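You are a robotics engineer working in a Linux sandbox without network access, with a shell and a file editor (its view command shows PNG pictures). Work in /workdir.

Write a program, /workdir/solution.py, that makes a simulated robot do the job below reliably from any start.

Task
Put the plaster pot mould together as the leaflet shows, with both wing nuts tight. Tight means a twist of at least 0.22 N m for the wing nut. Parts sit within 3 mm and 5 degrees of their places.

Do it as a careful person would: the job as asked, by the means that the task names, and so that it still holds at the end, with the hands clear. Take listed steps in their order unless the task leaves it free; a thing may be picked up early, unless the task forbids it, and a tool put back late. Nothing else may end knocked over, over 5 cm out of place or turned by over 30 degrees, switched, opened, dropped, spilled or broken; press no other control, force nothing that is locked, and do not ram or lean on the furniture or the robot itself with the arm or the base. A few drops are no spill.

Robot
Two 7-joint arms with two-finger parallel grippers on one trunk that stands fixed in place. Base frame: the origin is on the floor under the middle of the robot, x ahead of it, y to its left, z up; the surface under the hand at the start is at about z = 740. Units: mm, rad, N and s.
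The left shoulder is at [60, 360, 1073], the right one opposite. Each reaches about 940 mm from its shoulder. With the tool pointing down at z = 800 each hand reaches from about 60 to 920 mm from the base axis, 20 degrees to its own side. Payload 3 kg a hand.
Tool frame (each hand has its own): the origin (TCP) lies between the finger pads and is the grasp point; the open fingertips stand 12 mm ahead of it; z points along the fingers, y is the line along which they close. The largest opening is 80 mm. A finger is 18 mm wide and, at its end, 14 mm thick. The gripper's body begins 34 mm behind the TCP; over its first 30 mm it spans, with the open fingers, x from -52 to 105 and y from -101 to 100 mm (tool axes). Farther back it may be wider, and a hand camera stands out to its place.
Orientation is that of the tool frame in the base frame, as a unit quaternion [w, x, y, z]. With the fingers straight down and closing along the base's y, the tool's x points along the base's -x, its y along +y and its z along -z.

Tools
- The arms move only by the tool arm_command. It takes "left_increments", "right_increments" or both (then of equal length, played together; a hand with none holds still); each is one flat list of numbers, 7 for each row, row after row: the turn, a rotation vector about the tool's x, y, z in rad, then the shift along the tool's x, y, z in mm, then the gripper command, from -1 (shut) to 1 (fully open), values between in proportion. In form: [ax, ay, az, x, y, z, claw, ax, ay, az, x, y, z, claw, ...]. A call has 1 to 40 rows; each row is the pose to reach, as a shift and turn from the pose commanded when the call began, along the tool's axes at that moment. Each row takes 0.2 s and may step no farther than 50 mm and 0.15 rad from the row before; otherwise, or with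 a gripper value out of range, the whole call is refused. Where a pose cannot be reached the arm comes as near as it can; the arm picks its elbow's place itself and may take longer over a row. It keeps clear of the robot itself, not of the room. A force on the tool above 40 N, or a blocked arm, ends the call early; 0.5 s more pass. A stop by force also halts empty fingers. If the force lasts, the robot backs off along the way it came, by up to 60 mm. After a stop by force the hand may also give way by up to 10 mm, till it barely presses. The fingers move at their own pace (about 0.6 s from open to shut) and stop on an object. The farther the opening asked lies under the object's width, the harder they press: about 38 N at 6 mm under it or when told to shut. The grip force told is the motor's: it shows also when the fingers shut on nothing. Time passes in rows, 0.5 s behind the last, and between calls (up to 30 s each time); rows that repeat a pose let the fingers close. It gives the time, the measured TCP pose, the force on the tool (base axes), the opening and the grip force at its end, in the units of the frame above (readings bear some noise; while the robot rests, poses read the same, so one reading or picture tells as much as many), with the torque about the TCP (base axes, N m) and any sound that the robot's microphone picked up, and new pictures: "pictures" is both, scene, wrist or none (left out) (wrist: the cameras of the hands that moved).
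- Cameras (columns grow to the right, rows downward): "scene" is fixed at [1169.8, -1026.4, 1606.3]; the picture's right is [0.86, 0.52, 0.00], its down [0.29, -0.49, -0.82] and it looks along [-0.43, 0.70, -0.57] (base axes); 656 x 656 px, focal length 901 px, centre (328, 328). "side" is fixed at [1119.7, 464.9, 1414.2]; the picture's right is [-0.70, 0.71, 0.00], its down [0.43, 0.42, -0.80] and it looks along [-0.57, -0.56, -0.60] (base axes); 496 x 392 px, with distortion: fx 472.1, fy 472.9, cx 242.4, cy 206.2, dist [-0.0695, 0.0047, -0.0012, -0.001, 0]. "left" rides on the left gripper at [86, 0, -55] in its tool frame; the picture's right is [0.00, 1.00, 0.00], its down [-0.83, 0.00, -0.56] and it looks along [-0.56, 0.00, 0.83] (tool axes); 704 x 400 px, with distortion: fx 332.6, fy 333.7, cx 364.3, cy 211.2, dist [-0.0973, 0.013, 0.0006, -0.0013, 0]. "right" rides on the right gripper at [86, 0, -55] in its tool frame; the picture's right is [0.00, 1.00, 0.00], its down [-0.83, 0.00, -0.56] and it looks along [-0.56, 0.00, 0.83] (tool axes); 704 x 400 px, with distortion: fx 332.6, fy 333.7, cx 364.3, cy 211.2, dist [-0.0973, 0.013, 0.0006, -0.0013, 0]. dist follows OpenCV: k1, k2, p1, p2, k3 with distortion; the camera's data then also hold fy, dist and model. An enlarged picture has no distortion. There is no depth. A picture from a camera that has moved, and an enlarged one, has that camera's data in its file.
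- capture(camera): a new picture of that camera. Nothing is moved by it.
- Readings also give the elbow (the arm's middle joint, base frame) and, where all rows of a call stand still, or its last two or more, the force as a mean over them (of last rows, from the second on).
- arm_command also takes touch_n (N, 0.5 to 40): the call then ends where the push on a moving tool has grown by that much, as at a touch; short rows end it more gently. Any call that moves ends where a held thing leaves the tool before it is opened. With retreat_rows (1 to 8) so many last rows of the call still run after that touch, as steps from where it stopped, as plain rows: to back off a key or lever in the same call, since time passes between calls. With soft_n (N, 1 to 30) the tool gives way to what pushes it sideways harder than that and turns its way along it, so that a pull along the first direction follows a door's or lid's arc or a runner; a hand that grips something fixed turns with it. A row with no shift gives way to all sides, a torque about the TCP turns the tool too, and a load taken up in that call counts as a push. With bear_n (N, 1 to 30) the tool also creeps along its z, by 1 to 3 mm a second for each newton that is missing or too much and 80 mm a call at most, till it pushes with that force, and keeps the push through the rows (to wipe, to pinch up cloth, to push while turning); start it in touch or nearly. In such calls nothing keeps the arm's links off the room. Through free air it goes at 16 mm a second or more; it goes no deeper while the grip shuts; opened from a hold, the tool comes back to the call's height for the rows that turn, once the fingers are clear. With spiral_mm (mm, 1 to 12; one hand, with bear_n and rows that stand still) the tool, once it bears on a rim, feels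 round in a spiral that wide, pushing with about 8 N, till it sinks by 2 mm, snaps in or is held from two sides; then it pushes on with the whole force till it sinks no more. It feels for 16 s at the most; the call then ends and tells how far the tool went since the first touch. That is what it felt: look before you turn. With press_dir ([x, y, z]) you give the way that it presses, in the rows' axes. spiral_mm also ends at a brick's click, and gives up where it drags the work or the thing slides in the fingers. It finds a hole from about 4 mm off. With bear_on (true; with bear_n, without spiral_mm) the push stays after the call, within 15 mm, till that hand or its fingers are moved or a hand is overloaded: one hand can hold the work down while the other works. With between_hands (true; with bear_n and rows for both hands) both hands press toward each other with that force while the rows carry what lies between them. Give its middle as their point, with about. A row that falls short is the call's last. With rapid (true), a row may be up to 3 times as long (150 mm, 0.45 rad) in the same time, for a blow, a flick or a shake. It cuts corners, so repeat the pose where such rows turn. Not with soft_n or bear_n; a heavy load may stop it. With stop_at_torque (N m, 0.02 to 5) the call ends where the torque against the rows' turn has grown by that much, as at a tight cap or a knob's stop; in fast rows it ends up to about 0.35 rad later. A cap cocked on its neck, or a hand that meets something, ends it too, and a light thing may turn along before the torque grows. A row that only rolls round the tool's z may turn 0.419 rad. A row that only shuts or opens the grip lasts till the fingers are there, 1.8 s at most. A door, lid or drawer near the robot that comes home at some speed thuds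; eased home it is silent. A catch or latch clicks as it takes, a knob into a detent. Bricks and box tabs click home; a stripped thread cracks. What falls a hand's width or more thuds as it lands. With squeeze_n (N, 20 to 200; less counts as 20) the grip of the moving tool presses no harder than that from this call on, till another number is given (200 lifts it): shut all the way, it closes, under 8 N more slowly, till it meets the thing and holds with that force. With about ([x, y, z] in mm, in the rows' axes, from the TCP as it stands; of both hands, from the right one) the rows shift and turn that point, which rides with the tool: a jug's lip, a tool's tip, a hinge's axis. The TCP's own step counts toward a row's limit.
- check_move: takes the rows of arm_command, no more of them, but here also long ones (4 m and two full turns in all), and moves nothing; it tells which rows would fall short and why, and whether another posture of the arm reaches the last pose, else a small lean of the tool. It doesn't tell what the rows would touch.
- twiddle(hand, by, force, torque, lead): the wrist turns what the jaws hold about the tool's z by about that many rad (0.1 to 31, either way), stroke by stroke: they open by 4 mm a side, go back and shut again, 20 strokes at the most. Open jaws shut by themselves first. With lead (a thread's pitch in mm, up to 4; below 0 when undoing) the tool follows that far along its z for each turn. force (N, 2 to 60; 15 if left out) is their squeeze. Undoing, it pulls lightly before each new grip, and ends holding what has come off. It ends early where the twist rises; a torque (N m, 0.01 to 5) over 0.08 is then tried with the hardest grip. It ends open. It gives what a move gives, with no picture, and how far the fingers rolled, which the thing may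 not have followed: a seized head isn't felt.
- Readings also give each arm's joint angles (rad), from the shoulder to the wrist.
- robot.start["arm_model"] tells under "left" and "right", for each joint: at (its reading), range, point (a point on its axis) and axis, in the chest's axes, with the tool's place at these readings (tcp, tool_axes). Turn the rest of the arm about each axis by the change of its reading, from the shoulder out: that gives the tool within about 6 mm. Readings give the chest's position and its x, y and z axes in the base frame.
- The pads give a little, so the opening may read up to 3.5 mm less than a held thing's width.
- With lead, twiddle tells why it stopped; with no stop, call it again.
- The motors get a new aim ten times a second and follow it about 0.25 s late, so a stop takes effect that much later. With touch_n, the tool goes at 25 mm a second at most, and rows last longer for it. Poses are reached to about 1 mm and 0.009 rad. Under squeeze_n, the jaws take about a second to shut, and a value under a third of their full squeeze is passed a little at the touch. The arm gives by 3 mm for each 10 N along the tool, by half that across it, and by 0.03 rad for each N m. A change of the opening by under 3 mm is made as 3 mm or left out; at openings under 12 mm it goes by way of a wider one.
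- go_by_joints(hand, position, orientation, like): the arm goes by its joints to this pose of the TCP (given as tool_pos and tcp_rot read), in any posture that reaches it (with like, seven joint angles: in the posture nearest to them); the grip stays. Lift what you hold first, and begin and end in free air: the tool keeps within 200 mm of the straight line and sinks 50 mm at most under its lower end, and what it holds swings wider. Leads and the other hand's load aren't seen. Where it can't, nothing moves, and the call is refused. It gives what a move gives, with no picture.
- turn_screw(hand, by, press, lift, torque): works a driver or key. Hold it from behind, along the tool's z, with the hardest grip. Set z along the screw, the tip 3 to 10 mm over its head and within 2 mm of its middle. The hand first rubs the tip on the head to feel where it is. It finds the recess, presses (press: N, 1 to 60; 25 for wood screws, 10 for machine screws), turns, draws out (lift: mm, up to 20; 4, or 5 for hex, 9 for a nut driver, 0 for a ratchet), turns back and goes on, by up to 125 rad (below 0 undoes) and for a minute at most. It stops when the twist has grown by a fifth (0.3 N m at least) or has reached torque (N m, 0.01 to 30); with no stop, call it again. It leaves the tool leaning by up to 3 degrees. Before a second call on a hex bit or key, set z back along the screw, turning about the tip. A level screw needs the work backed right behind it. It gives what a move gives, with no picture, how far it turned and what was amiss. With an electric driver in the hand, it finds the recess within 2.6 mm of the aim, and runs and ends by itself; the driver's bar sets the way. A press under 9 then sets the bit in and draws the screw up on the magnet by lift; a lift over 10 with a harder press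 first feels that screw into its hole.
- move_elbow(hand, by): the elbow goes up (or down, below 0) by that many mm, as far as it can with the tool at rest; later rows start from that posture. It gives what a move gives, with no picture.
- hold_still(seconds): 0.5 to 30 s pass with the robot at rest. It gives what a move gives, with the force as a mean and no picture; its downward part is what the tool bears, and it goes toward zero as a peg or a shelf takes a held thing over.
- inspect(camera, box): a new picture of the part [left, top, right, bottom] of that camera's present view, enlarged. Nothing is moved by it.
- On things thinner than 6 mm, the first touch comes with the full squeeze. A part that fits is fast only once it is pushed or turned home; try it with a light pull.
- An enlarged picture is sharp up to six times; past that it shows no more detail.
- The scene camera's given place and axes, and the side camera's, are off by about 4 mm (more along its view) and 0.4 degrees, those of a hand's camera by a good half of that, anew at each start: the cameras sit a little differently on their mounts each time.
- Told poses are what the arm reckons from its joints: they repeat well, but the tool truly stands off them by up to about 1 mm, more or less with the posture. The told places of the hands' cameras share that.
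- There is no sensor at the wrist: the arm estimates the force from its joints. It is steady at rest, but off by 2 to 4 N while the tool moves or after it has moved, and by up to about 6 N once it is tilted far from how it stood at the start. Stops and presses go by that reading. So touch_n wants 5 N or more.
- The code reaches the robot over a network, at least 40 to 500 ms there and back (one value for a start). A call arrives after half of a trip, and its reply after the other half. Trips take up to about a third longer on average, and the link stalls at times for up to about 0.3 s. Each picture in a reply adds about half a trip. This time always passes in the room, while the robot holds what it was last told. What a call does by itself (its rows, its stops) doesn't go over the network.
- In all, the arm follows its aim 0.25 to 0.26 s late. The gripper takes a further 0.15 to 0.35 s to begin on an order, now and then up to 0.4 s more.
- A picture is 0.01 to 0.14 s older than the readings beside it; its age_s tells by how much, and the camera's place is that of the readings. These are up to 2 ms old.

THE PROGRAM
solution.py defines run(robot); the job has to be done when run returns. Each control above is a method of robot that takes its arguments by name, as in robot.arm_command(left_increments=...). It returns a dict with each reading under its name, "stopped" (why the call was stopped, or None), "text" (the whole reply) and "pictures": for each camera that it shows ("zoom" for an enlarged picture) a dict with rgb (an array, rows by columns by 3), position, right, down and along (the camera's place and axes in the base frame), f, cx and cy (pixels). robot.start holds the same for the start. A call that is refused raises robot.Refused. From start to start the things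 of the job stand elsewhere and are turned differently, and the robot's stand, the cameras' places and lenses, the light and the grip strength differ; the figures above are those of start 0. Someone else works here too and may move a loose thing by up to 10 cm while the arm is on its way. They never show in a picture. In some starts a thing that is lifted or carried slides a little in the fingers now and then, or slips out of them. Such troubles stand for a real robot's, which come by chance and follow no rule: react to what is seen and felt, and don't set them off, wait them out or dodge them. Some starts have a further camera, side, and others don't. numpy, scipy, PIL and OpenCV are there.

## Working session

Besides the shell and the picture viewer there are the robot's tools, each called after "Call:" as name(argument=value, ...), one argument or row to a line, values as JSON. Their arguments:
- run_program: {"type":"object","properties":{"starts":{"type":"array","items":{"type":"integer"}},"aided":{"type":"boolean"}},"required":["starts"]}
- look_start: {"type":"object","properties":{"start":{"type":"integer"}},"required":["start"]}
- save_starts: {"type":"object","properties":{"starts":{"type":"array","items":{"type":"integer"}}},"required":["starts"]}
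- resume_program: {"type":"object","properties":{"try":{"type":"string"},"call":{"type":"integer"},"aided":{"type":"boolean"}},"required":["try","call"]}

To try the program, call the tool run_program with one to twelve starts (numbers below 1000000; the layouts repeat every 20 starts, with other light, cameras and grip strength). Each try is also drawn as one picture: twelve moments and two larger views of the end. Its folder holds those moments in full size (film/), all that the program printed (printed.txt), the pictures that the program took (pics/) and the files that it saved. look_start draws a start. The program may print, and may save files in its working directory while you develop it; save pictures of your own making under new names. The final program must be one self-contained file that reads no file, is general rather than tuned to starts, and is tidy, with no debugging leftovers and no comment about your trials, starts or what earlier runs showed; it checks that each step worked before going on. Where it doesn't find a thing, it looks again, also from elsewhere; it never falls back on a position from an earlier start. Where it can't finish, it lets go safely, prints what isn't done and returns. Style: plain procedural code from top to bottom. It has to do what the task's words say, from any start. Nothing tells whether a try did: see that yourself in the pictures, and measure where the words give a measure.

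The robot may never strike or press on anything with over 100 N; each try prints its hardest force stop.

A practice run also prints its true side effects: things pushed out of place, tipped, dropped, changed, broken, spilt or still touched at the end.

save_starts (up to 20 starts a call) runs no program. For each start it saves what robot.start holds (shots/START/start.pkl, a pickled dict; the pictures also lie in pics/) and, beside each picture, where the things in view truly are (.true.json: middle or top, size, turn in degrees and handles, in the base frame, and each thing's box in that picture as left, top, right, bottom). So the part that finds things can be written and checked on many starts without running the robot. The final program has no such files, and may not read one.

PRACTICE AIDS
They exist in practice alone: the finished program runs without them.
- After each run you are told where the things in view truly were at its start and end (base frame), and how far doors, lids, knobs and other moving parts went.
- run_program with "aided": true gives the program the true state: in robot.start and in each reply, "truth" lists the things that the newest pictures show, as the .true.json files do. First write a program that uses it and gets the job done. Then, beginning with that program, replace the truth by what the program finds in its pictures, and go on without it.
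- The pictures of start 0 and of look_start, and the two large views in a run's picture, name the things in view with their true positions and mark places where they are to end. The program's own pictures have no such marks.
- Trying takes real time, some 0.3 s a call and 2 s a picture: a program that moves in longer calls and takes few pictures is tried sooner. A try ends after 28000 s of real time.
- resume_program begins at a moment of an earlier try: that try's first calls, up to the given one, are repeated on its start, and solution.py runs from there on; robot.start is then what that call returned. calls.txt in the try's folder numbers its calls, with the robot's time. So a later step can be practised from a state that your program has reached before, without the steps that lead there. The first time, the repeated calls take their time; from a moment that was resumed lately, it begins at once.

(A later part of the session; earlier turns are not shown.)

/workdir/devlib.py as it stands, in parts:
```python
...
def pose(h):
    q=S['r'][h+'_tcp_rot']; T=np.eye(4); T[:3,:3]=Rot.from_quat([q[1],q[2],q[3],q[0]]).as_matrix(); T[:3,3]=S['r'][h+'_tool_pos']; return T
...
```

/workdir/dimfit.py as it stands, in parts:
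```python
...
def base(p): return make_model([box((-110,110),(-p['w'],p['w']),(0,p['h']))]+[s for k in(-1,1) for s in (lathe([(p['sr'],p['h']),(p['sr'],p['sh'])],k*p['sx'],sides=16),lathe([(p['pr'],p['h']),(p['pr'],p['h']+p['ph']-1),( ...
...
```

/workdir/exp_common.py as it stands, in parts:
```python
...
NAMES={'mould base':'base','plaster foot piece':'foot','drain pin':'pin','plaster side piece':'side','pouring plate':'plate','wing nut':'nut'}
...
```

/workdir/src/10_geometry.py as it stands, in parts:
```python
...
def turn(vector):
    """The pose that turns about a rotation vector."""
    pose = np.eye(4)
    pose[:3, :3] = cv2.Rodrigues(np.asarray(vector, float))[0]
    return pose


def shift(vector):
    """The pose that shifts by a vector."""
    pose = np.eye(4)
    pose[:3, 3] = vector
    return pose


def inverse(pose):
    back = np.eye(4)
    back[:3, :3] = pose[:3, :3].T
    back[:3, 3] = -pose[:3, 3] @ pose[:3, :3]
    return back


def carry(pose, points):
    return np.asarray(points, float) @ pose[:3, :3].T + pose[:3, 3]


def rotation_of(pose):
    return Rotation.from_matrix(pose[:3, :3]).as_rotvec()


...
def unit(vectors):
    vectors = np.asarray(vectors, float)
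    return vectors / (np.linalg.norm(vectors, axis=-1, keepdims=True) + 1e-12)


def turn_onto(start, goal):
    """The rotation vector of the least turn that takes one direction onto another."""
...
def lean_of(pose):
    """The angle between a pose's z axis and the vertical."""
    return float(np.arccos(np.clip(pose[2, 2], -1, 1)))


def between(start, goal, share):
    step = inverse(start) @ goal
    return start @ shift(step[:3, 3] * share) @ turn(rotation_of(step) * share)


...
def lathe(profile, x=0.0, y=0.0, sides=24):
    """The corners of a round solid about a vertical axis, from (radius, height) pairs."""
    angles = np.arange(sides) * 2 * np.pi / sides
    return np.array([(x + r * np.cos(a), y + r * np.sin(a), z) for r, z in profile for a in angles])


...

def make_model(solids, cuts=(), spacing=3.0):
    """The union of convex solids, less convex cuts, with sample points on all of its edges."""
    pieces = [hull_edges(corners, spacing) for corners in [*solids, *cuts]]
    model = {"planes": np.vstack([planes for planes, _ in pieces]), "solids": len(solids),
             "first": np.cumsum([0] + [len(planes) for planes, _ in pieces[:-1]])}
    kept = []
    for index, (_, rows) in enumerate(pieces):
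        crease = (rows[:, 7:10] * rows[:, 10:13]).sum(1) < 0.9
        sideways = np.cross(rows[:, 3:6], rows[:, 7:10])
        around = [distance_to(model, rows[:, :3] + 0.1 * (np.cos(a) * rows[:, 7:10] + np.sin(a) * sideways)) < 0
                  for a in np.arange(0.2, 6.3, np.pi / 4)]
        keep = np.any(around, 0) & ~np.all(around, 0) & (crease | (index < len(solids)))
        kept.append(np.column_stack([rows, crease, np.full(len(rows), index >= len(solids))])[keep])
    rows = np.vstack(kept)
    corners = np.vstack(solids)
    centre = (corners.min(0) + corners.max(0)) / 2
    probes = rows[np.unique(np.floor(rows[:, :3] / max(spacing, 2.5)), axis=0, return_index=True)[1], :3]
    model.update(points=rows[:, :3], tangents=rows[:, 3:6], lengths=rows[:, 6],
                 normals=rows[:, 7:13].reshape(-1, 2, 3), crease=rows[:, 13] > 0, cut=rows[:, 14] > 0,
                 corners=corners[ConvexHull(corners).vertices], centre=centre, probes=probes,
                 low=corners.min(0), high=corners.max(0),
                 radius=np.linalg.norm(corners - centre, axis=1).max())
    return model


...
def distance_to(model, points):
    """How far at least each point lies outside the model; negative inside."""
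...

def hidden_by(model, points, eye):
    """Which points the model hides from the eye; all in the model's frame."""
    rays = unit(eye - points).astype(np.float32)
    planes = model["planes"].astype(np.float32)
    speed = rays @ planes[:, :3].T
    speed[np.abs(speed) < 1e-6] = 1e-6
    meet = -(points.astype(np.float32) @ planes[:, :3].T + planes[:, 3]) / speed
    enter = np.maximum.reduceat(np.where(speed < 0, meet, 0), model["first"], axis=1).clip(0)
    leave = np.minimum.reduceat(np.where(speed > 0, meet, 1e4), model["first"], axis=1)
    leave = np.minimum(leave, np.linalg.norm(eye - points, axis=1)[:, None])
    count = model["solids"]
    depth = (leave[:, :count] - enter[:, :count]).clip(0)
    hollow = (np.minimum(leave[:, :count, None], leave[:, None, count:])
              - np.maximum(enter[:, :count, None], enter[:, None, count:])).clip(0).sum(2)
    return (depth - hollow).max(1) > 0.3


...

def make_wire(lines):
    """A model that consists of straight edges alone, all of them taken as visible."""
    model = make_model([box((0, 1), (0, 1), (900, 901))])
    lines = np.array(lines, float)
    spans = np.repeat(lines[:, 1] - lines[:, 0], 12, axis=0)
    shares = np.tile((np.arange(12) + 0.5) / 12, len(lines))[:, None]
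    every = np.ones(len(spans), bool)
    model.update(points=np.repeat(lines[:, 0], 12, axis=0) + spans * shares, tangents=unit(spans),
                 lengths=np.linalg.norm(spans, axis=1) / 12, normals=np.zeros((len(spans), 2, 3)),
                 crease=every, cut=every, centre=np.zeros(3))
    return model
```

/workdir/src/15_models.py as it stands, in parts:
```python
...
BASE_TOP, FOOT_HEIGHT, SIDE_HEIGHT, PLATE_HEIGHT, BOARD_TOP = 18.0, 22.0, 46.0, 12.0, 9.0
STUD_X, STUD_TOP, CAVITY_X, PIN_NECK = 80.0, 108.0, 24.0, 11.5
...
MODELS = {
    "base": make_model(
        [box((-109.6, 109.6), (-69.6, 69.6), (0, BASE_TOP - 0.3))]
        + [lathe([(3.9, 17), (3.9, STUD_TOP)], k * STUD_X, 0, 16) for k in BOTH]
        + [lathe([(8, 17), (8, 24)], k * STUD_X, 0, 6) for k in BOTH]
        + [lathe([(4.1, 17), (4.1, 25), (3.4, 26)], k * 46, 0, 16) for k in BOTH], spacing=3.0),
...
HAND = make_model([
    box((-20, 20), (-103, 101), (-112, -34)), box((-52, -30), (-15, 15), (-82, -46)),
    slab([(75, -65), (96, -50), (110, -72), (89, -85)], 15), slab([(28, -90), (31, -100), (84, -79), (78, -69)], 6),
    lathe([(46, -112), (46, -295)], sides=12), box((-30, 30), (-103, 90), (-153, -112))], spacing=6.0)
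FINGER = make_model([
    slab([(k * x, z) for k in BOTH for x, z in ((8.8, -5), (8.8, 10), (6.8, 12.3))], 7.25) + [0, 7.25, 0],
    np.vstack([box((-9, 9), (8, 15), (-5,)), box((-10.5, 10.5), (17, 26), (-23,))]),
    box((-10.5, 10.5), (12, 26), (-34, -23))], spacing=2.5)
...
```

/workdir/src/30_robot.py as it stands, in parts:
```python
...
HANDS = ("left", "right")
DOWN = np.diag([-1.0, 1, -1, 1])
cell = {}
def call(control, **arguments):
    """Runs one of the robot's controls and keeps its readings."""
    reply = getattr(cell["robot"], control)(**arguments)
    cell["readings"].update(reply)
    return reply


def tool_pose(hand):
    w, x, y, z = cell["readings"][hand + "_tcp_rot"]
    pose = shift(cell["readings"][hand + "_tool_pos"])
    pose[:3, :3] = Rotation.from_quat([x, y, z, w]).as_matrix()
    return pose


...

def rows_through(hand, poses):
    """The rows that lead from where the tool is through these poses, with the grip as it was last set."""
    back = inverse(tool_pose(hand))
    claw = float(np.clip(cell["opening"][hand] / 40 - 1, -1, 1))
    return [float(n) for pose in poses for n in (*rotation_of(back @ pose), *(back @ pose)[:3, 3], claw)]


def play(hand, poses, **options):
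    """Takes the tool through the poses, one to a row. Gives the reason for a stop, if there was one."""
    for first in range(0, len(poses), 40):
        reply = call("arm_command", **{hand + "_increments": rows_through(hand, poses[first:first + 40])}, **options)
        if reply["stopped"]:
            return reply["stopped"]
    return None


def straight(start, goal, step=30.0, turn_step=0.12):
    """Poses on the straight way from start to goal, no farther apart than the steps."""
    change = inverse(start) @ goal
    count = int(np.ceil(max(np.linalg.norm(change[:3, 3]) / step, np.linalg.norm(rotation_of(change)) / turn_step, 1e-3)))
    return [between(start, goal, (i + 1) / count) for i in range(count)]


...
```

View /workdir/start0/pics/000_scene.png

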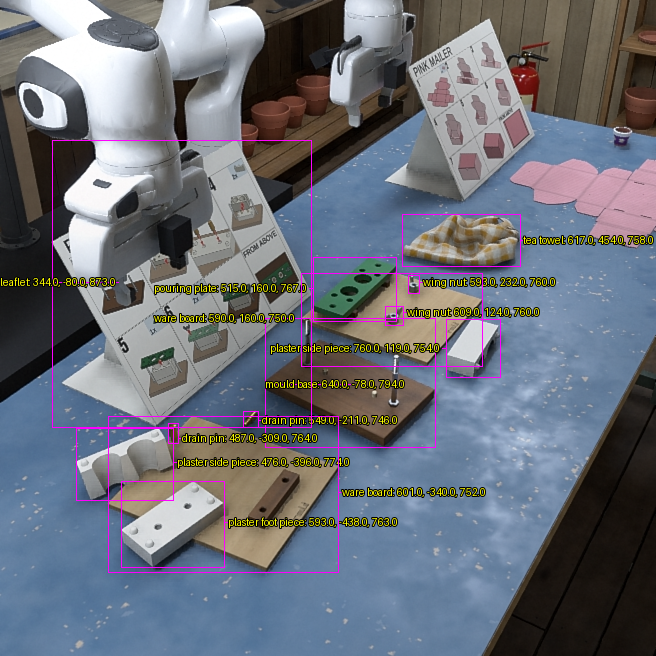

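```bash
cd /workdir
python3 - <<'E'
import re
p='src/10_geometry.py'; s=open(p).read()
a=s.index('def hidden_by('); b=s.index('def make_wire(')
s=s[:a]+'''def spans_of(model, points, rays):
    """How far from their points rays enter and leave each piece of the model; all in the model's frame."""
    planes = model["planes"].astype(np.float32)
    speed = np.atleast_2d(rays).astype(np.float32) @ planes[:, :3].T
    speed[np.abs(speed) < 1e-6] = 1e-6
    meet = -(points.astype(np.float32) @ planes[:, :3].T + planes[:, 3]) / speed
    return (np.maximum.reduceat(np.where(speed < 0, meet, 0), model["first"], axis=1).clip(0),
            np.minimum.reduceat(np.where(speed > 0, meet, 1e4), model["first"], axis=1))


def hidden_by(model, points, eye):
    """Which points the model hides from the eye; all in the model's frame."""
    enter, leave = spans_of(model, points, unit(eye - points))
    leave = np.minimum(leave, np.linalg.norm(eye - points, axis=1)[:, None])
    count = model["solids"]
    depth = (leave[:, :count] - enter[:, :count]).clip(0)
    hollow = (np.minimum(leave[:, :count, None], leave[:, None, count:])
              - np.maximum(enter[:, :count, None], enter[:, None, count:])).clip(0).sum(2)
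    return (depth - hollow).max(1) > 0.3


'''+s[b:]
s=s.replace('''    probes = rows[np.unique(np.floor(rows[:, :3] / max(spacing, 2.5)), axis=0, return_index=True)[1], :3]
''','''    skin = np.vstack([face_points(solid, spacing) for solid in solids])
    skin = skin[np.unique(np.floor(skin / max(spacing, 2.5)), axis=0, return_index=True)[1]]
    skin = np.vstack([corners, skin[distance_to(model, skin) > -0.5]]).astype(np.float32)
''').replace('centre=centre, probes=probes,','centre=centre, skin=skin,')
s=s.replace('''def make_model(solids''','''def face_points(corners, spacing):
    """Points all over the faces of a convex solid."""
    points = []
    for triangle in corners[ConvexHull(corners).simplices]:
        count = int(np.ptp(triangle, axis=0).max() / spacing) + 2
        u, v = np.triu_indices(count + 1)
        points.append(np.column_stack([u, v - u, count - v]) @ triangle / count)
    return np.vstack(points)


def make_model(solids''').replace('with sample points on all of its edges.','with sample points on its edges and its faces.')
open(p,'w').write(s)
p='src/15_models.py'; s=open(p).read()
s=s.replace('(-153, -112))], spacing=6.0)','(-153, -112))], spacing=7.0)')
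open(p,'w').write(s)
E
cat > src/35_map.py <<'E'


# ---------------------------------------------------------------- the map of heights

TABLE = 740.0
MAP_CORNER, MAP_SIZE = np.array([150, -900]), np.array([1000, 1800])
MARGINS = (1, 2, 4, 7, 12)


def tops_of(thing):
    """The map's cells, a millimetre each, that a thing covers, and the height of its top in each."""
    if thing.get("mapped") is not thing["pose"]:
        model, back = MODELS[thing["kind"]], inverse(thing["pose"])
        corners = carry(thing["pose"], model["corners"])[:, :2] - MAP_CORNER
        low, high = (np.clip(ends, 0, MAP_SIZE).astype(int) for ends in (corners.min(0), corners.max(0) + 2))
        cells = np.mgrid[low[0]:high[0], low[1]:high[1]].reshape(2, -1).T
        above = carry(back, np.column_stack([cells + MAP_CORNER, np.full(len(cells), 1100.0)]))
        enter, leave = spans_of(model, above, -back[:3, 2])
        depth = np.where(leave > enter, enter, 1e3)[:, :model["solids"]].min(1)
        for cut in range(enter.shape[1] - 1, model["solids"] - 1, -1):
            depth = np.where((enter[:, cut] < depth + 0.1) & (leave[:, cut] > depth), leave[:, cut], depth)
        thing.update(mapped=thing["pose"], cells=tuple(cells.T), tops=1100.0 - depth)
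    return thing["cells"], thing["tops"]


def height_maps(without=None):
    """For each margin the height of the highest thing within that margin of each cell."""
    heights = cell["clutter"].copy()
    for thing in cell["things"]:
        if thing is not without:
            cells, tops = tops_of(thing)
            heights[cells] = np.maximum(heights[cells], tops)
    maps = {0: heights}
    for margin in range(1, MARGINS[-1] + 1):
        heights = cv2.dilate(heights, cv2.getStructuringElement((cv2.MORPH_RECT, cv2.MORPH_CROSS)[margin % 2], (3, 3)))
        if margin in MARGINS:
            maps[margin] = heights
    return maps


def gaps_under(points, maps, margins):
    """For each margin and each set of points: how high the set is above the map at the least."""
    cells = (points[..., :2] - (MAP_CORNER - 0.5).astype(np.float32)).astype(np.int32)
    index = cells[..., 0].clip(0, MAP_SIZE[0] - 1) * MAP_SIZE[1] + cells[..., 1].clip(0, MAP_SIZE[1] - 1)
    return np.array([(points[..., 2] - maps[margin].ravel()[index]).min(-1) for margin in margins])


def spread_over(poses, points):
    """The points as each of many poses carries them."""
    poses = poses.astype(np.float32)
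    return points.astype(np.float32) @ poses[:, :3, :3].transpose(0, 2, 1) + poses[:, None, :3, 3]


def finger_points(tools, openings):
    one = FINGER["skin"]
    apart = (tools[:, :3, 1] * np.reshape(openings, (-1, 1)) / 2).astype(np.float32)[:, None]
    return np.hstack([spread_over(tools, one) + apart, spread_over(tools, one * [-1, -1, 1]) - apart])


# ---------------------------------------------------------------- what the arms can do

SHOULDERS = {"left": np.array([60.0, 360, 1073]), "right": np.array([60.0, -360, 1073])}
HANDED = {"left": 1, "right": -1}
UPPER_ARM, FOREARM, ROLL_MIDDLE = 327.0, 393.0, -0.785
ARM_RING = lathe([(62, 0), (44, -44), (1, -62)], sides=8)


def wrists_for(hand, tools):
    """About where the wrist is for each tool pose."""
    along = tools[:, :3, 2]
    behind = tools[:, :3, 3] - 207 * along
    outward = unit((behind - SHOULDERS[hand]) * [1, 1, 0])
    return behind - 88 * unit(outward - along * (outward * along).sum(1, keepdims=True))


def arm_points(hand, tools):
    """Points on the underside of the wrist and the forearm, with the elbow up."""
    wrists = wrists_for(hand, tools)
    toward = unit(SHOULDERS[hand] - wrists)
    stretch = np.linalg.norm(SHOULDERS[hand] - wrists, axis=1, keepdims=True)
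    bend = np.arccos(np.clip((stretch ** 2 + FOREARM ** 2 - UPPER_ARM ** 2) / (2 * stretch * FOREARM), -1, 1))
    forearm = toward * np.cos(bend) + unit(Z - toward * toward[:, 2:]) * np.sin(bend)
    middles = wrists[:, None] + forearm[:, None] * np.linspace(0, FOREARM, 12)[:, None]
    return (middles[:, :, None] + ARM_RING).reshape(len(tools), -1, 3).astype(np.float32)


def rolls_for(hand, tools):
    """For each tool pose the arm's bearing, and about how far the last joint is from the middle of its range."""
    level = tools @ DOWN
    yaw = np.arctan2(level[:, 1, 0] - level[:, 0, 1], level[:, 0, 0] + level[:, 1, 1])
    reach = wrists_for(hand, tools) - SHOULDERS[hand]
    bearing = np.arctan2(reach[:, 1], reach[:, 0])
    return bearing, (HANDED[hand] * (yaw - bearing) - ROLL_MIDDLE + np.pi) % (2 * np.pi) - np.pi


def effort_of(hand, tools):
    """How awkward each tool pose is for the arm; infinite where it is out of reach."""
    lean = np.arccos(np.clip(-tools[:, 2, 2], -1, 1))
    stretch = np.linalg.norm(wrists_for(hand, tools) - SHOULDERS[hand], axis=1)
    roll = np.abs(rolls_for(hand, tools)[1])
    effort = (lean / 0.6) ** 2 + stretch / 700 + ((stretch - 640).clip(0) / 40) ** 2 + ((roll - 1.5).clip(0) / 0.7) ** 2
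    return np.where((lean < 1.2) & (stretch < 708) & (stretch > 300) & (roll < 2.6), effort, np.inf)


def crowding_of(hand, tools, widths, maps, slack=4.5):
    """How near the hand comes to other things at each tool pose and above it; infinite where it would touch."""
    crowding = np.zeros(len(tools))
    for first in range(0, len(tools), 200):
        some = slice(first, first + 200)
        fingers = np.hstack([finger_points(tools[some], widths[some] + 2 * gap) for gap in (0.5, slack)])
        body = np.hstack([spread_over(tools[some], HAND["skin"]), arm_points(hand, tools[some])])
        tight = np.vstack([gaps_under(fingers, maps, (1, 2, 4)) < np.array([[0.8], [1.2], [1.6]]),
                           gaps_under(body, maps, (4, 7, 12)) < np.array([[4], [7], [12]])])
        crowding[some] = np.where(tight[0] | tight[3], np.inf, np.array([0, 2.0, 1.0, 0, 2.0, 1.0]) @ tight)
    return crowding


def sweep(hand, start, goal, step=35.0):
    """Poses from start to goal in a straight line, turning the way round that the wrist allows."""
    ends = np.array([start, goal])
    bearings, rolls = rolls_for(hand, ends)
    yaws = bearings + HANDED[hand] * (rolls + ROLL_MIDDLE)
    tilts = np.array([turn_onto(-Z, end[:3, 2]) for end in ends])
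    turning = abs(yaws[1] - yaws[0]) + np.linalg.norm(tilts[1] - tilts[0])
    count = int(np.ceil(max(np.linalg.norm(goal[:3, 3] - start[:3, 3]) / step, turning / 0.13, 1)))
    shares = [np.array([1 - share, share]) for share in np.linspace(0, 1, count + 1)]
    return np.array([shift(both @ ends[:, :3, 3]) @ turn(both @ tilts) @ turn(Z * (both @ yaws)) @ DOWN for both in shares])


def lifts_for(hand, tools, opening, load, maps):
    """How far each tool pose must be raised for the hand and its load to pass well over everything."""
    points = [spread_over(tools, HAND["skin"]), arm_points(hand, tools), finger_points(tools, opening)]
    if load is not None:
        points.append(spread_over(tools, load))
    return (16 - gaps_under(np.hstack(points), maps, (12,))[0]).clip(0)


def route(hand, start, goal, opening, load, maps):
    """Poses that go straight up from start, over everything, and straight down to goal; load is points in the tool."""
    ends = np.array([start, goal])
    ends[:, 2, 3] += lifts_for(hand, ends, opening, load, maps)
    way = sweep(hand, *ends)
    fine = np.array([between(a, b, share) for a, b in zip(way, way[1:]) for share in (0, 0.33, 0.67)])
    needed = (fine[:, 2, 3] + lifts_for(hand, fine, opening, load, maps))[lifts_for(hand, fine, opening, load, maps) > 0]
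    way[:, 2, 3] = np.maximum(way[:, 2, 3], needed.max(initial=0))
    return straight(start, way[0]) + list(way[1:]) + straight(way[-1], goal)


def within_reach(hand, poses):
    """Asks the robot whether the hand can go through these poses from where it is."""
    picked = [poses[i] for i in np.unique(np.linspace(0, len(poses) - 1, 30).round().astype(int))]
    try:
        reply = cell["robot"].check_move(**{hand + "_increments": rows_through(hand, picked)})
    except cell["robot"].Refused:
        return False
    return "fall short" not in reply["text"]
E
python3 - <<'E'
import json
t=json.load(open('/workdir/shots/7/pics/000_scene.true.json'))
t=t if isinstance(t,list) else t.get('things',t)
for x in t:
    if 'nut' in x['name'] or 'base' in x['name']: print(x)
E
grep -h "check_move" -A2 runs/*/calls.txt | head -8; grep -h "fall short" runs/*/printed.txt | head -5
```

```text
{'name': 'mould base', 'centre': [668.0, 85.0, 794.0], 'size': [220.0, 140.0, 108.0], 'yaw': -21.0, 'tilt': 0, 'foot_top_z': [740.0, 848.0], 'box': [282, 276, 452, 439]}
{'name': 'wing nut', 'centre': [638.0, -268.0, 760.0], 'size': [43.0, 19.0, 22.0], 'yaw': 136.0, 'tilt': 0, 'foot_top_z': [749.0, 771.0], 'box': [493, 205, 506, 227]}
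{'name': 'wing nut', 'centre': [559.0, -150.0, 747.0], 'size': [43.0, 19.0, 22.0], 'yaw': 71.0, 'tilt': 121, 'foot_top_z': [734.0, 761.0], 'box': [499, 281, 522, 302]}
7 3.6 s check_move
8 3.9 s check_move
9 4.2 s check_move
dict_keys(['stopped', 'text', 'left hand would fall short', 'truth', 'pictures'])
left hand would fall short: row 1, 2 (row 1: the arm is stretched; short by 285.0 mm and 0.0 rad; no clear posture reaches the last pose from here)
dict_keys(['stopped', 'text', 'left hand would fall short', 'truth', 'pictures'])
left hand would fall short: row 2 (row 2: joint 2, 7 at its end (1 is at the shoulder); short by 2.0 mm and 1.1 rad; another posture of the arm reaches the last pose)
```

```bash
cd /workdir; cat > src/40_plan.py <<'E'


# ---------------------------------------------------------------- planning grips

FINGER_TIP = 12.3

# Where the fingers may hold each kind: the point between them, the line along which they close, the width there,
# how far the fingertips may reach past the point, and what speaks against the place.
HOLDS = {
    "foot": [((x, 0, 13), Y, 58, (4, 8), (x / 45) ** 2) for x in range(-45, 46, 15)]
            + [((k * 28, y, 11), Z, 22, (4, 8), 0.5) for k in BOTH for y in (-14, 0, 14)],
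    "pin": [((0, 0, 21), Y, 12, (-1, 0, 3, 6), 0)],
    "side": [((0, 14.5, 34), Y, 29, (4, 8), 0)]
            + [((k * CAVITY_X, 21.75, 36), Y, 14.5, (4,), 1.5) for k in BOTH]
            + [((k * 49, 14.5, z), Y, 29, (4, 8), 2.0) for k in BOTH for z in (20, 32)]
            + [((k * 30, y, 23), Z, 46, (4, 8), 0.5) for k in BOTH for y in (12, 21)],
    "plate": [((x, 0, 6), Y, 58, (1, 3.8), (x / 25) ** 2) for x in range(-30, 31, 15)],
    "nut": [((0, 0, 5.5), Y, 19, (1, 3.7), 0), ((0, 0, 17), X, 42.6, (0, 3, 6), 0.5)],
}

# The turns from upright in which a part may be stood on the table between two grips.
STANDS = {"foot": [0 * X, Y * np.pi / 2, -Y * np.pi / 2], "pin": [0 * X, X * np.pi / 2],
          "side": [0 * X, Y * np.pi / 2, -Y * np.pi / 2], "plate": [0 * X], "nut": [0 * X, X * 1.69]}


def gap_between(model, points):
    near = points[((points > model["low"] - 3) & (points < model["high"] + 3)).all(1)]
    return distance_to(model, near).min(initial=3.0)


def grips_on(kind):
    """All tool poses, in a part's own frame, that hold it with the pads alone; with their widths and costs."""
    if kind not in cell["grips"]:
        model, grips = MODELS[kind], []
        for point, closing, width, bites, cost in HOLDS[kind]:
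            for angle in np.arange(48) * np.pi / 24:
                along = turn(closing * angle)[:3, :3] @ (X if closing[2] else -Z)
                for way, bite in ((way, bite) for way in BOTH for bite in bites):
                    tool = shift(point - (FINGER_TIP - bite) * along)
                    tool[:3, :3] = np.column_stack([np.cross(way * closing, along), way * closing, along])
                    fingers = np.vstack([finger_points(tool[None], width + gap)[0] for gap in (1, 9)])
                    if gap_between(model, fingers) > 0 and gap_between(model, carry(tool, HAND["skin"])) > 2.9:
                        grips.append((tool, width, cost + 0.2 * (max(bites) - bite)))
        cell["grips"][kind] = [np.array(column) for column in zip(*grips)]
    return cell["grips"][kind]


def spins_of(pose, count):
    return [pose @ turn(Z * 2 * np.pi * k / count) for k in range(count)]


def likenesses(kind, pose):
    """The poses in which a part can't be told from one in this pose."""
    if kind == "pin":
        level = np.arctan2(pose[2, 1], pose[2, 0])
        return spins_of(pose @ turn(Z * level), 24 if lean_of(pose) < 0.5 else 2)
    return spins_of(pose, 1 if kind == "side" else 2)


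def standing(kind, turned, place, yaw):
    """The pose of a part that is turned from upright and stands with its middle over a place."""
    pose = turn(Z * yaw) @ turn(turned) @ shift(-MODELS[kind]["centre"])
    return shift(place - Z * carry(pose, MODELS[kind]["corners"])[:, 2].min()) @ pose


def holding_costs(poses, grips, widths, maps):
    """For each hand, each pose of a part and each grip on it: what it costs to hold it so."""
    tools = (np.array(poses)[:, None] @ grips).reshape(-1, 4, 4)
    widths = np.tile(widths, len(poses))
    costs = np.array([effort_of(hand, tools) for hand in HANDS])
    for hand, cost in zip(HANDS, costs):
        chosen = np.flatnonzero(np.isfinite(cost))
        cost[chosen] += crowding_of(hand, tools[chosen], widths[chosen], maps)
    return costs.reshape(len(HANDS), len(poses), len(grips))


def free_places(thing, maps):
    """Level places on the table or a board with room for a part, spread out around where it is."""
    size = 2 * int(MODELS[thing["kind"]]["radius"]) + 25
    kernel = np.ones((size, size), np.uint8)
    highest, lowest = cv2.dilate(maps[0], kernel), cv2.erode(maps[0], kernel)
    spots = np.mgrid[450:821:10, -500:501:10].reshape(2, -1).T
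    cells = tuple((spots - MAP_CORNER).T)
    level = (highest[cells] - lowest[cells] < 1.5) & (highest[cells] < TABLE + BOARD_TOP + 3)
    spots = np.column_stack([spots, maps[0][cells]])[level]
    places = []
    for spot in spots[np.argsort(np.linalg.norm(spots - (thing["pose"][:3, 3] + [600, 0, TABLE]) / 2, axis=1))]:
        if len(places) < 16 and all(np.linalg.norm(spot - place) > 65 for place in places):
            places.append(spot)
    return places


def stopovers(thing, turned, maps):
    """Poses in which to stand a part down, turned so from upright: twelve at each free place."""
    return [standing(thing["kind"], turned, place, yaw)
            for place in free_places(thing, maps) for yaw in np.arange(12) * np.pi / 6]


def onward_costs(ends, poses, grips, widths, maps):
    """What it costs to hold a part at each pose by the grips that are best with these costs at the move's other end."""
    lean = np.arccos(np.clip(-(poses[0] @ grips)[:, 2, 2], -1, 1))
    rank = np.where(lean < 1.2, ends.min(0) + (lean / 0.6) ** 2, np.inf)
    chosen = np.argsort(rank)[:min(24, np.isfinite(rank).sum())]
    costs = np.full((len(HANDS), len(poses), len(grips)), np.inf)
    if len(chosen):
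        costs[:, :, chosen] = holding_costs(poses, grips[chosen], widths[chosen], maps) + ends[:, None, chosen]
    return costs


def plan_moves(thing, goals):
    """Ways to take a part to one of its goals, or on toward them by a stopover; the best ones first."""
    kind, maps = thing["kind"], height_maps(without=thing)
    grips, widths, grip_costs = grips_on(kind)
    poses = likenesses(kind, thing["pose"])
    picks = holding_costs(poses, grips, widths, maps) + grip_costs
    seats = holding_costs(goals, grips, widths, maps)
    if kind == "nut":
        seats[:, :, (grips[:, 2, 2] > -0.999) | (widths > 20)] = np.inf
    choices = [(picks.min(1)[:, None] + seats, goals, True)]
    if choices[0][0].min() > 16 and free_places(thing, maps):
        onward = seats.min(1) + grip_costs
        upright = None
        for turned in STANDS[kind]:
            stops = stopovers(thing, turned, maps)
            later = onward_costs(onward, stops, grips, widths, maps).min((0, 2))
            if upright is None:
                upright = np.repeat(later.reshape(-1, 12).min(1), 12) if kind == "pin" else later
                later = upright
                righting = np.where(grips[:, 2, 2] < -0.4, 10 + grip_costs + (np.arccos(-grips[:, 2, 2].clip(-1, 1)) / 0.6) ** 2, np.inf)
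            else:
                later = np.minimum(later, onward_costs(np.array([righting] * 2), stops, grips, widths, maps).min((0, 2)))
            choices.append((onward_costs(picks.min(1), stops, grips, widths, maps) + later[:, None] + 6, stops, False))
    moves = []
    for costs, ends, final in choices:
        for side, end, grip in zip(*np.unravel_index(np.argsort(costs, axis=None)[:40], costs.shape)):
            start = poses[picks[side, :, grip].argmin()]
            moves.append({"cost": costs[side, end, grip], "hand": HANDS[side], "start": start, "grip": grips[grip],
                          "width": widths[grip], "end": ends[end], "final": final})
    return sorted((move for move in moves if np.isfinite(move["cost"])), key=lambda move: move["cost"])


def first_within_reach(moves):
    """The first of the moves whose poses the robot confirms."""
    for move in moves[:60]:
        hand = move["hand"]
        taking, leaving = move["start"] @ move["grip"], move["end"] @ move["grip"]
        over = [shift(Z * 100) @ pose for pose in (taking, leaving)]
        way = [*sweep(hand, tool_pose(hand), over[0], 150), taking, *sweep(hand, *over, 150), leaving]
        if within_reach(hand, way):
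            return move
    return None
E
python3 - <<'E'
p='/workdir/src/35_map.py'; s=open(p).read()
s=s.replace('''    needed = (fine[:, 2, 3] + lifts_for(hand, fine, opening, load, maps))[lifts_for(hand, fine, opening, load, maps) > 0]
    way[:, 2, 3] = np.maximum(way[:, 2, 3], needed.max(initial=0))
''','''    lifts = lifts_for(hand, fine, opening, load, maps)
    way[:, 2, 3] = np.maximum(way[:, 2, 3], (fine[:, 2, 3] + lifts)[lifts > 0].max(initial=0))
''')
s=s.replace('''    picked = [poses[i] for i in np.unique(np.linspace(0, len(poses) - 1, 30).round().astype(int))]
    try:
        reply = cell["robot"].check_move(**{hand + "_increments": rows_through(hand, picked)})
    except cell["robot"].Refused:
        return False
    return "fall short" not in reply["text"]
''','''    try:
        reply = cell["robot"].check_move(**{hand + "_increments": rows_through(hand, poses)})
    except cell["robot"].Refused:
        return False
    return hand + " hand would fall short" not in reply
''')
s=s.replace('def sweep(hand, start, goal, step=35.0):','def sweep(hand, start, goal, step=35.0, turn_step=0.13):').replace('turning / 0.13','turning / turn_step')
open(p,'w').write(s)
p='/workdir/src/40_plan.py'; s=open(p).read()
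s=s.replace('over[0], 150), taking, *sweep(hand, *over, 150), leaving]','over[0], 150, 0.6), taking, *sweep(hand, *over, 150, 0.6), leaving]')
open(p,'w').write(s)
p='/workdir/src/30_robot.py'; s=open(p).read()
a=s.index('def rows_through'); b=s.index('def straight')
s=s[:a]+'''def rows_through(hand, poses, openings=None):
    """The rows that lead from where the tool is through these poses; without openings the grip stays as it is."""
    back = inverse(tool_pose(hand))
    claws = np.clip(np.broadcast_to(cell["opening"][hand] if openings is None else openings, len(poses)) / 40 - 1, -1, 1)
    return [float(n) for pose, claw in zip(poses, claws) for n in (*rotation_of(back @ pose), *(back @ pose)[:3, 3], claw)]


def play(hand, poses, **options):
    """Takes the tool through the poses, one to a row. Gives the reason for a stop, if there was one."""
    for first in range(0, len(poses), 40):
        reply = call("arm_command", **{hand + "_increments": rows_through(hand, poses[first:first + 40])}, **options)
        if reply["stopped"]:
            return reply["stopped"]
    return None


'''+s[b:]
open(p,'w').write(s)
E
cat > offl.py <<'E'
"""offline helpers: load library, build things from truth"""
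import glob,json,pickle,time,sys
src=''.join(open(f).read() for f in sorted(glob.glob('/workdir/src/*.py')))
exec(src); exec(open('/workdir/exp_common.py').read())
def load_truth(n):
    out={}
    for f in glob.glob(f'/workdir/shots/{n}/pics/*.true.json'):
        t=json.load(open(f)); t=t if isinstance(t,list) else t.get('things',t)
        for x in t: out[(x['name'],tuple(x['centre']))]=x
    return list(out.values())
E
cat >> exp_common.py <<'E'
def xthings(truth):
    things=[]; cell['clutter']=np.full(MAP_SIZE,TABLE,np.float32)
    for t in truth:
        k=NAMES.get(t['name']) or {'leaflet':'leaflet'}.get(t['name'])
        if t['name']=='ware board': k='block board' if t['size'][0]<210 else 'rail board'
        if t['name']=='tea towel':
            i,j=(np.array(t['centre'][:2])-MAP_CORNER).astype(int); cell['clutter'][i-100:i+100,j-80:j+80]=798
        if k:
            R=turn(Z*np.radians(t['yaw']))@turn(X*np.radians(t['tilt'] if t['tilt']>20 else 0))
            things.append({'kind':k,'pose':shift(t['centre'])@R@shift(-MODELS[k]['centre'])})
    cell['things']=things; cell.setdefault('grips',{})
def xdesc(m):
    a,b=m['start']@m['grip'],m['end']@m['grip']; L=lambda T:np.degrees(np.arccos(np.clip(-T[2,2],-1,1)))*np.sign(T[2,0]+1e-9)
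    return 'c %.1f %s w%.0f g%s pitch %.0f>%.0f roll %.1f>%.1f %s %s lean %.0f'%(m['cost'],m['hand'][0],m['width'],m['grip'][:3,3].round(),L(a),L(b),*rolls_for(m['hand'],np.array([a,b]))[1],'FINAL' if m['final'] else 'stop',m['end'][:3,3].round(),np.degrees(lean_of(m['end'])))
E
cat >> src/15_models.py <<'E'


# The steps of the leaflet, each with its part's place on the base.
SIDE_LEVEL = BASE_TOP + FOOT_HEIGHT
PLATE_LEVEL = SIDE_LEVEL + SIDE_HEIGHT
NUT_LEVEL = PLATE_LEVEL + PLATE_HEIGHT
PLACES = {"foot": [shift(Z * BASE_TOP)],
          "pin": [shift([k * CAVITY_X, 0, SIDE_LEVEL - PIN_NECK]) for k in BOTH],
          "side": [shift(Z * SIDE_LEVEL) @ turn(Z * yaw) for yaw in (0, np.pi)],
          "plate": [shift(Z * PLATE_LEVEL)],
          "nut": [shift([k * STUD_X, 0, NUT_LEVEL]) for k in BOTH]}
E
cat > t_plan.py <<'E'
exec(open('/workdir/offl.py').read())
for n in map(int,sys.argv[1:]):
    xthings(load_truth(n)); B=[t for t in cell['things'] if t['kind']=='base'][0]['pose']; print('== start',n)
    for kind,places in PLACES.items():
        free=list(places)
        for th in [t for t in cell['things'] if t['kind']==kind]:
            for leg in range(4):
                goals=[g for p in free for g in (spins_of(B@p,24) if kind=='nut' else likenesses(kind,B@p))]
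                if kind=='nut': goals=[shift(Z*10)@g for g in goals]
                t0=time.time(); mv=plan_moves(th,goals)
                if not mv: print(kind,'NO PLAN',th['pose'][:3,3]); break
                m=mv[0]; print(kind,'%.1fs'%(time.time()-t0),xdesc(m)); th['pose']=m['end']
                if m['final']:
                    free.pop(int(np.argmin([np.linalg.norm(carry(B@p,MODELS[kind]['centre'])-carry(m['end'],MODELS[kind]['centre'])) for p in free]))); break
E
time python3 t_plan.py 5 0 2
```

```text
== start 5
foot 2.0s c 6.0 l w58 g[30.  0. 17.] pitch 0>0 roll -0.7>0.6 FINAL [650.  60. 758.] lean 0
pin 2.9s c 1.4 l w12 g[ 0.  0. 27.] pitch 0>0 roll 1.0>0.6 FINAL [631.  74. 768.] lean 0
pin 1.4s c 2.4 l w12 g[ 2.  0. 30.] pitch -15>-15 roll 0.7>1.2 FINAL [669.  46. 768.] lean 0
side 1.1s c 1.7 l w29 g[ 0. 14. 38.] pitch 0>0 roll -0.9>0.6 FINAL [650.  60. 780.] lean 0
side 0.2s c 3.5 r w14 g[-24.  22.  44.] pitch 0>0 roll -0.2>2.0 FINAL [650.  60. 780.] lean 0
plate 0.7s c 1.8 r w58 g[ 0.  0. 14.] pitch 0>0 roll -0.5>-1.1 FINAL [650.  60. 826.] lean 0
nut 2.8s c 1.7 r w19 g[ 0.  0. 14.] pitch 0>0 roll -0.2>0.8 FINAL [586. 108. 848.] lean 0
nut 1.1s c 2.1 r w19 g[ 0.  0. 14.] pitch 0>0 roll 1.4>-0.9 FINAL [714.  12. 848.] lean 0
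== start 0
foot 0.8s c 2.9 r w58 g[-44.   0.  17.] pitch 15>15 roll -0.7>1.3 FINAL [640. -78. 758.] lean 0
pin 3.2s c 1.3 r w12 g[ 0.  0. 27.] pitch 0>0 roll -1.0>1.1 FINAL [616. -76. 768.] lean 0
pin 1.0s c 10.4 r w12 g[10.  0. 28.] pitch 38>-52 roll 2.3>-0.5 FINAL [664. -80. 768.] lean 0
side 0.2s c 1.3 r w29 g[ 0. 14. 38.] pitch 0>0 roll -0.3>1.3 FINAL [640. -78. 780.] lean 0
side 2.0s c 28.8 l w46 g[32. 25. 23.] pitch 30>-60 roll 2.6>-0.2 stop [820. 210. 798.] lean 90
side 2.2s c 14.5 l w29 g[ 3. 14. 37.] pitch 52>-38 roll -1.5>0.4 stop [797. 263. 740.] lean 0
side 0.1s c 3.3 l w14 g[24. 22. 44.] pitch 0>0 roll 0.4>1.4 FINAL [640. -78. 780.] lean 0
plate 0.3s c 1.7 r w58 g[ 0.  0. 14.] pitch 0>0 roll 0.1>1.3 FINAL [640. -78. 826.] lean 0
nut 2.4s c 1.6 l w19 g[ 0.  0. 14.] pitch 0>0 roll -0.6>1.4 FINAL [560. -71. 848.] lean 0
nut 1.1s c 4.6 l w19 g[ 0.  0. 14.] pitch 0>0 roll 0.2>1.0 FINAL [720. -85. 848.] lean 0
== start 2
foot 0.6s c 4.3 l w58 g[-44.   0.  17.] pitch 15>15 roll 2.3>1.3 FINAL [631. 170. 758.] lean 0
pin NO PLAN [556.23 298.6  746.26]
pin 2.4s c 1.5 l w12 g[ 0.  0. 27.] pitch 0>0 roll -1.5>1.4 FINAL [608. 164. 768.] lean 0
side 0.2s c 2.7 l w29 g[ 1. 14. 38.] pitch 8>8 roll -1.3>1.3 FINAL [631. 170. 780.] lean 0
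side 0.2s c 3.2 l w14 g[24. 22. 44.] pitch 0>0 roll -0.9>1.4 FINAL [631. 170. 780.] lean 0
plate 0.3s c 3.0 r w58 g[-3.  0. 17.] pitch -15>-15 roll -0.5>1.3 FINAL [631. 170. 826.] lean 0
nut 5.2s c 24.8 r w43 g[ 0.  9. 15.] pitch 8>8 roll -0.5>1.7 stop [ 479. -175.  749.] lean 97
nut 5.7s c 24.3 r w43 g[ 0.  9. 16.] pitch -1>-1 roll -1.4>-1.4 stop [ 479. -195.  749.] lean 97
nut 6.3s c 24.3 r w43 g[ 0.  9. 16.] pitch -1>-1 roll -1.4>-1.1 stop [ 455. -269.  749.] lean 97
nut 5.9s c 24.2 r w43 g[ 0.  9. 16.] pitch -1>-1 roll -1.1>-1.1 stop [ 455. -309.  749.] lean 97
nut 5.5s c 24.5 r w43 g[ 0.  9. 16.] pitch -1>-1 roll 1.3>-1.4 stop [ 489. -175.  749.] lean 97
nut 7.2s c 24.3 r w43 g[ 0.  9. 16.] pitch -1>-1 roll -1.4>-1.4 stop [ 459. -185.  749.] lean 97
nut 6.3s c 24.3 r w43 g[ 0.  9. 16.] pitch -1>-1 roll -1.4>-1.4 stop [ 459. -205.  749.] lean 97
nut 6.2s c 24.2 r w43 g[ 0.  9. 16.] pitch -1>-1 roll -1.4>-1.5 stop [ 459. -215.  749.] lean 97
real	1m22.512s
user	1m19.969s
sys	0m0.848s
```

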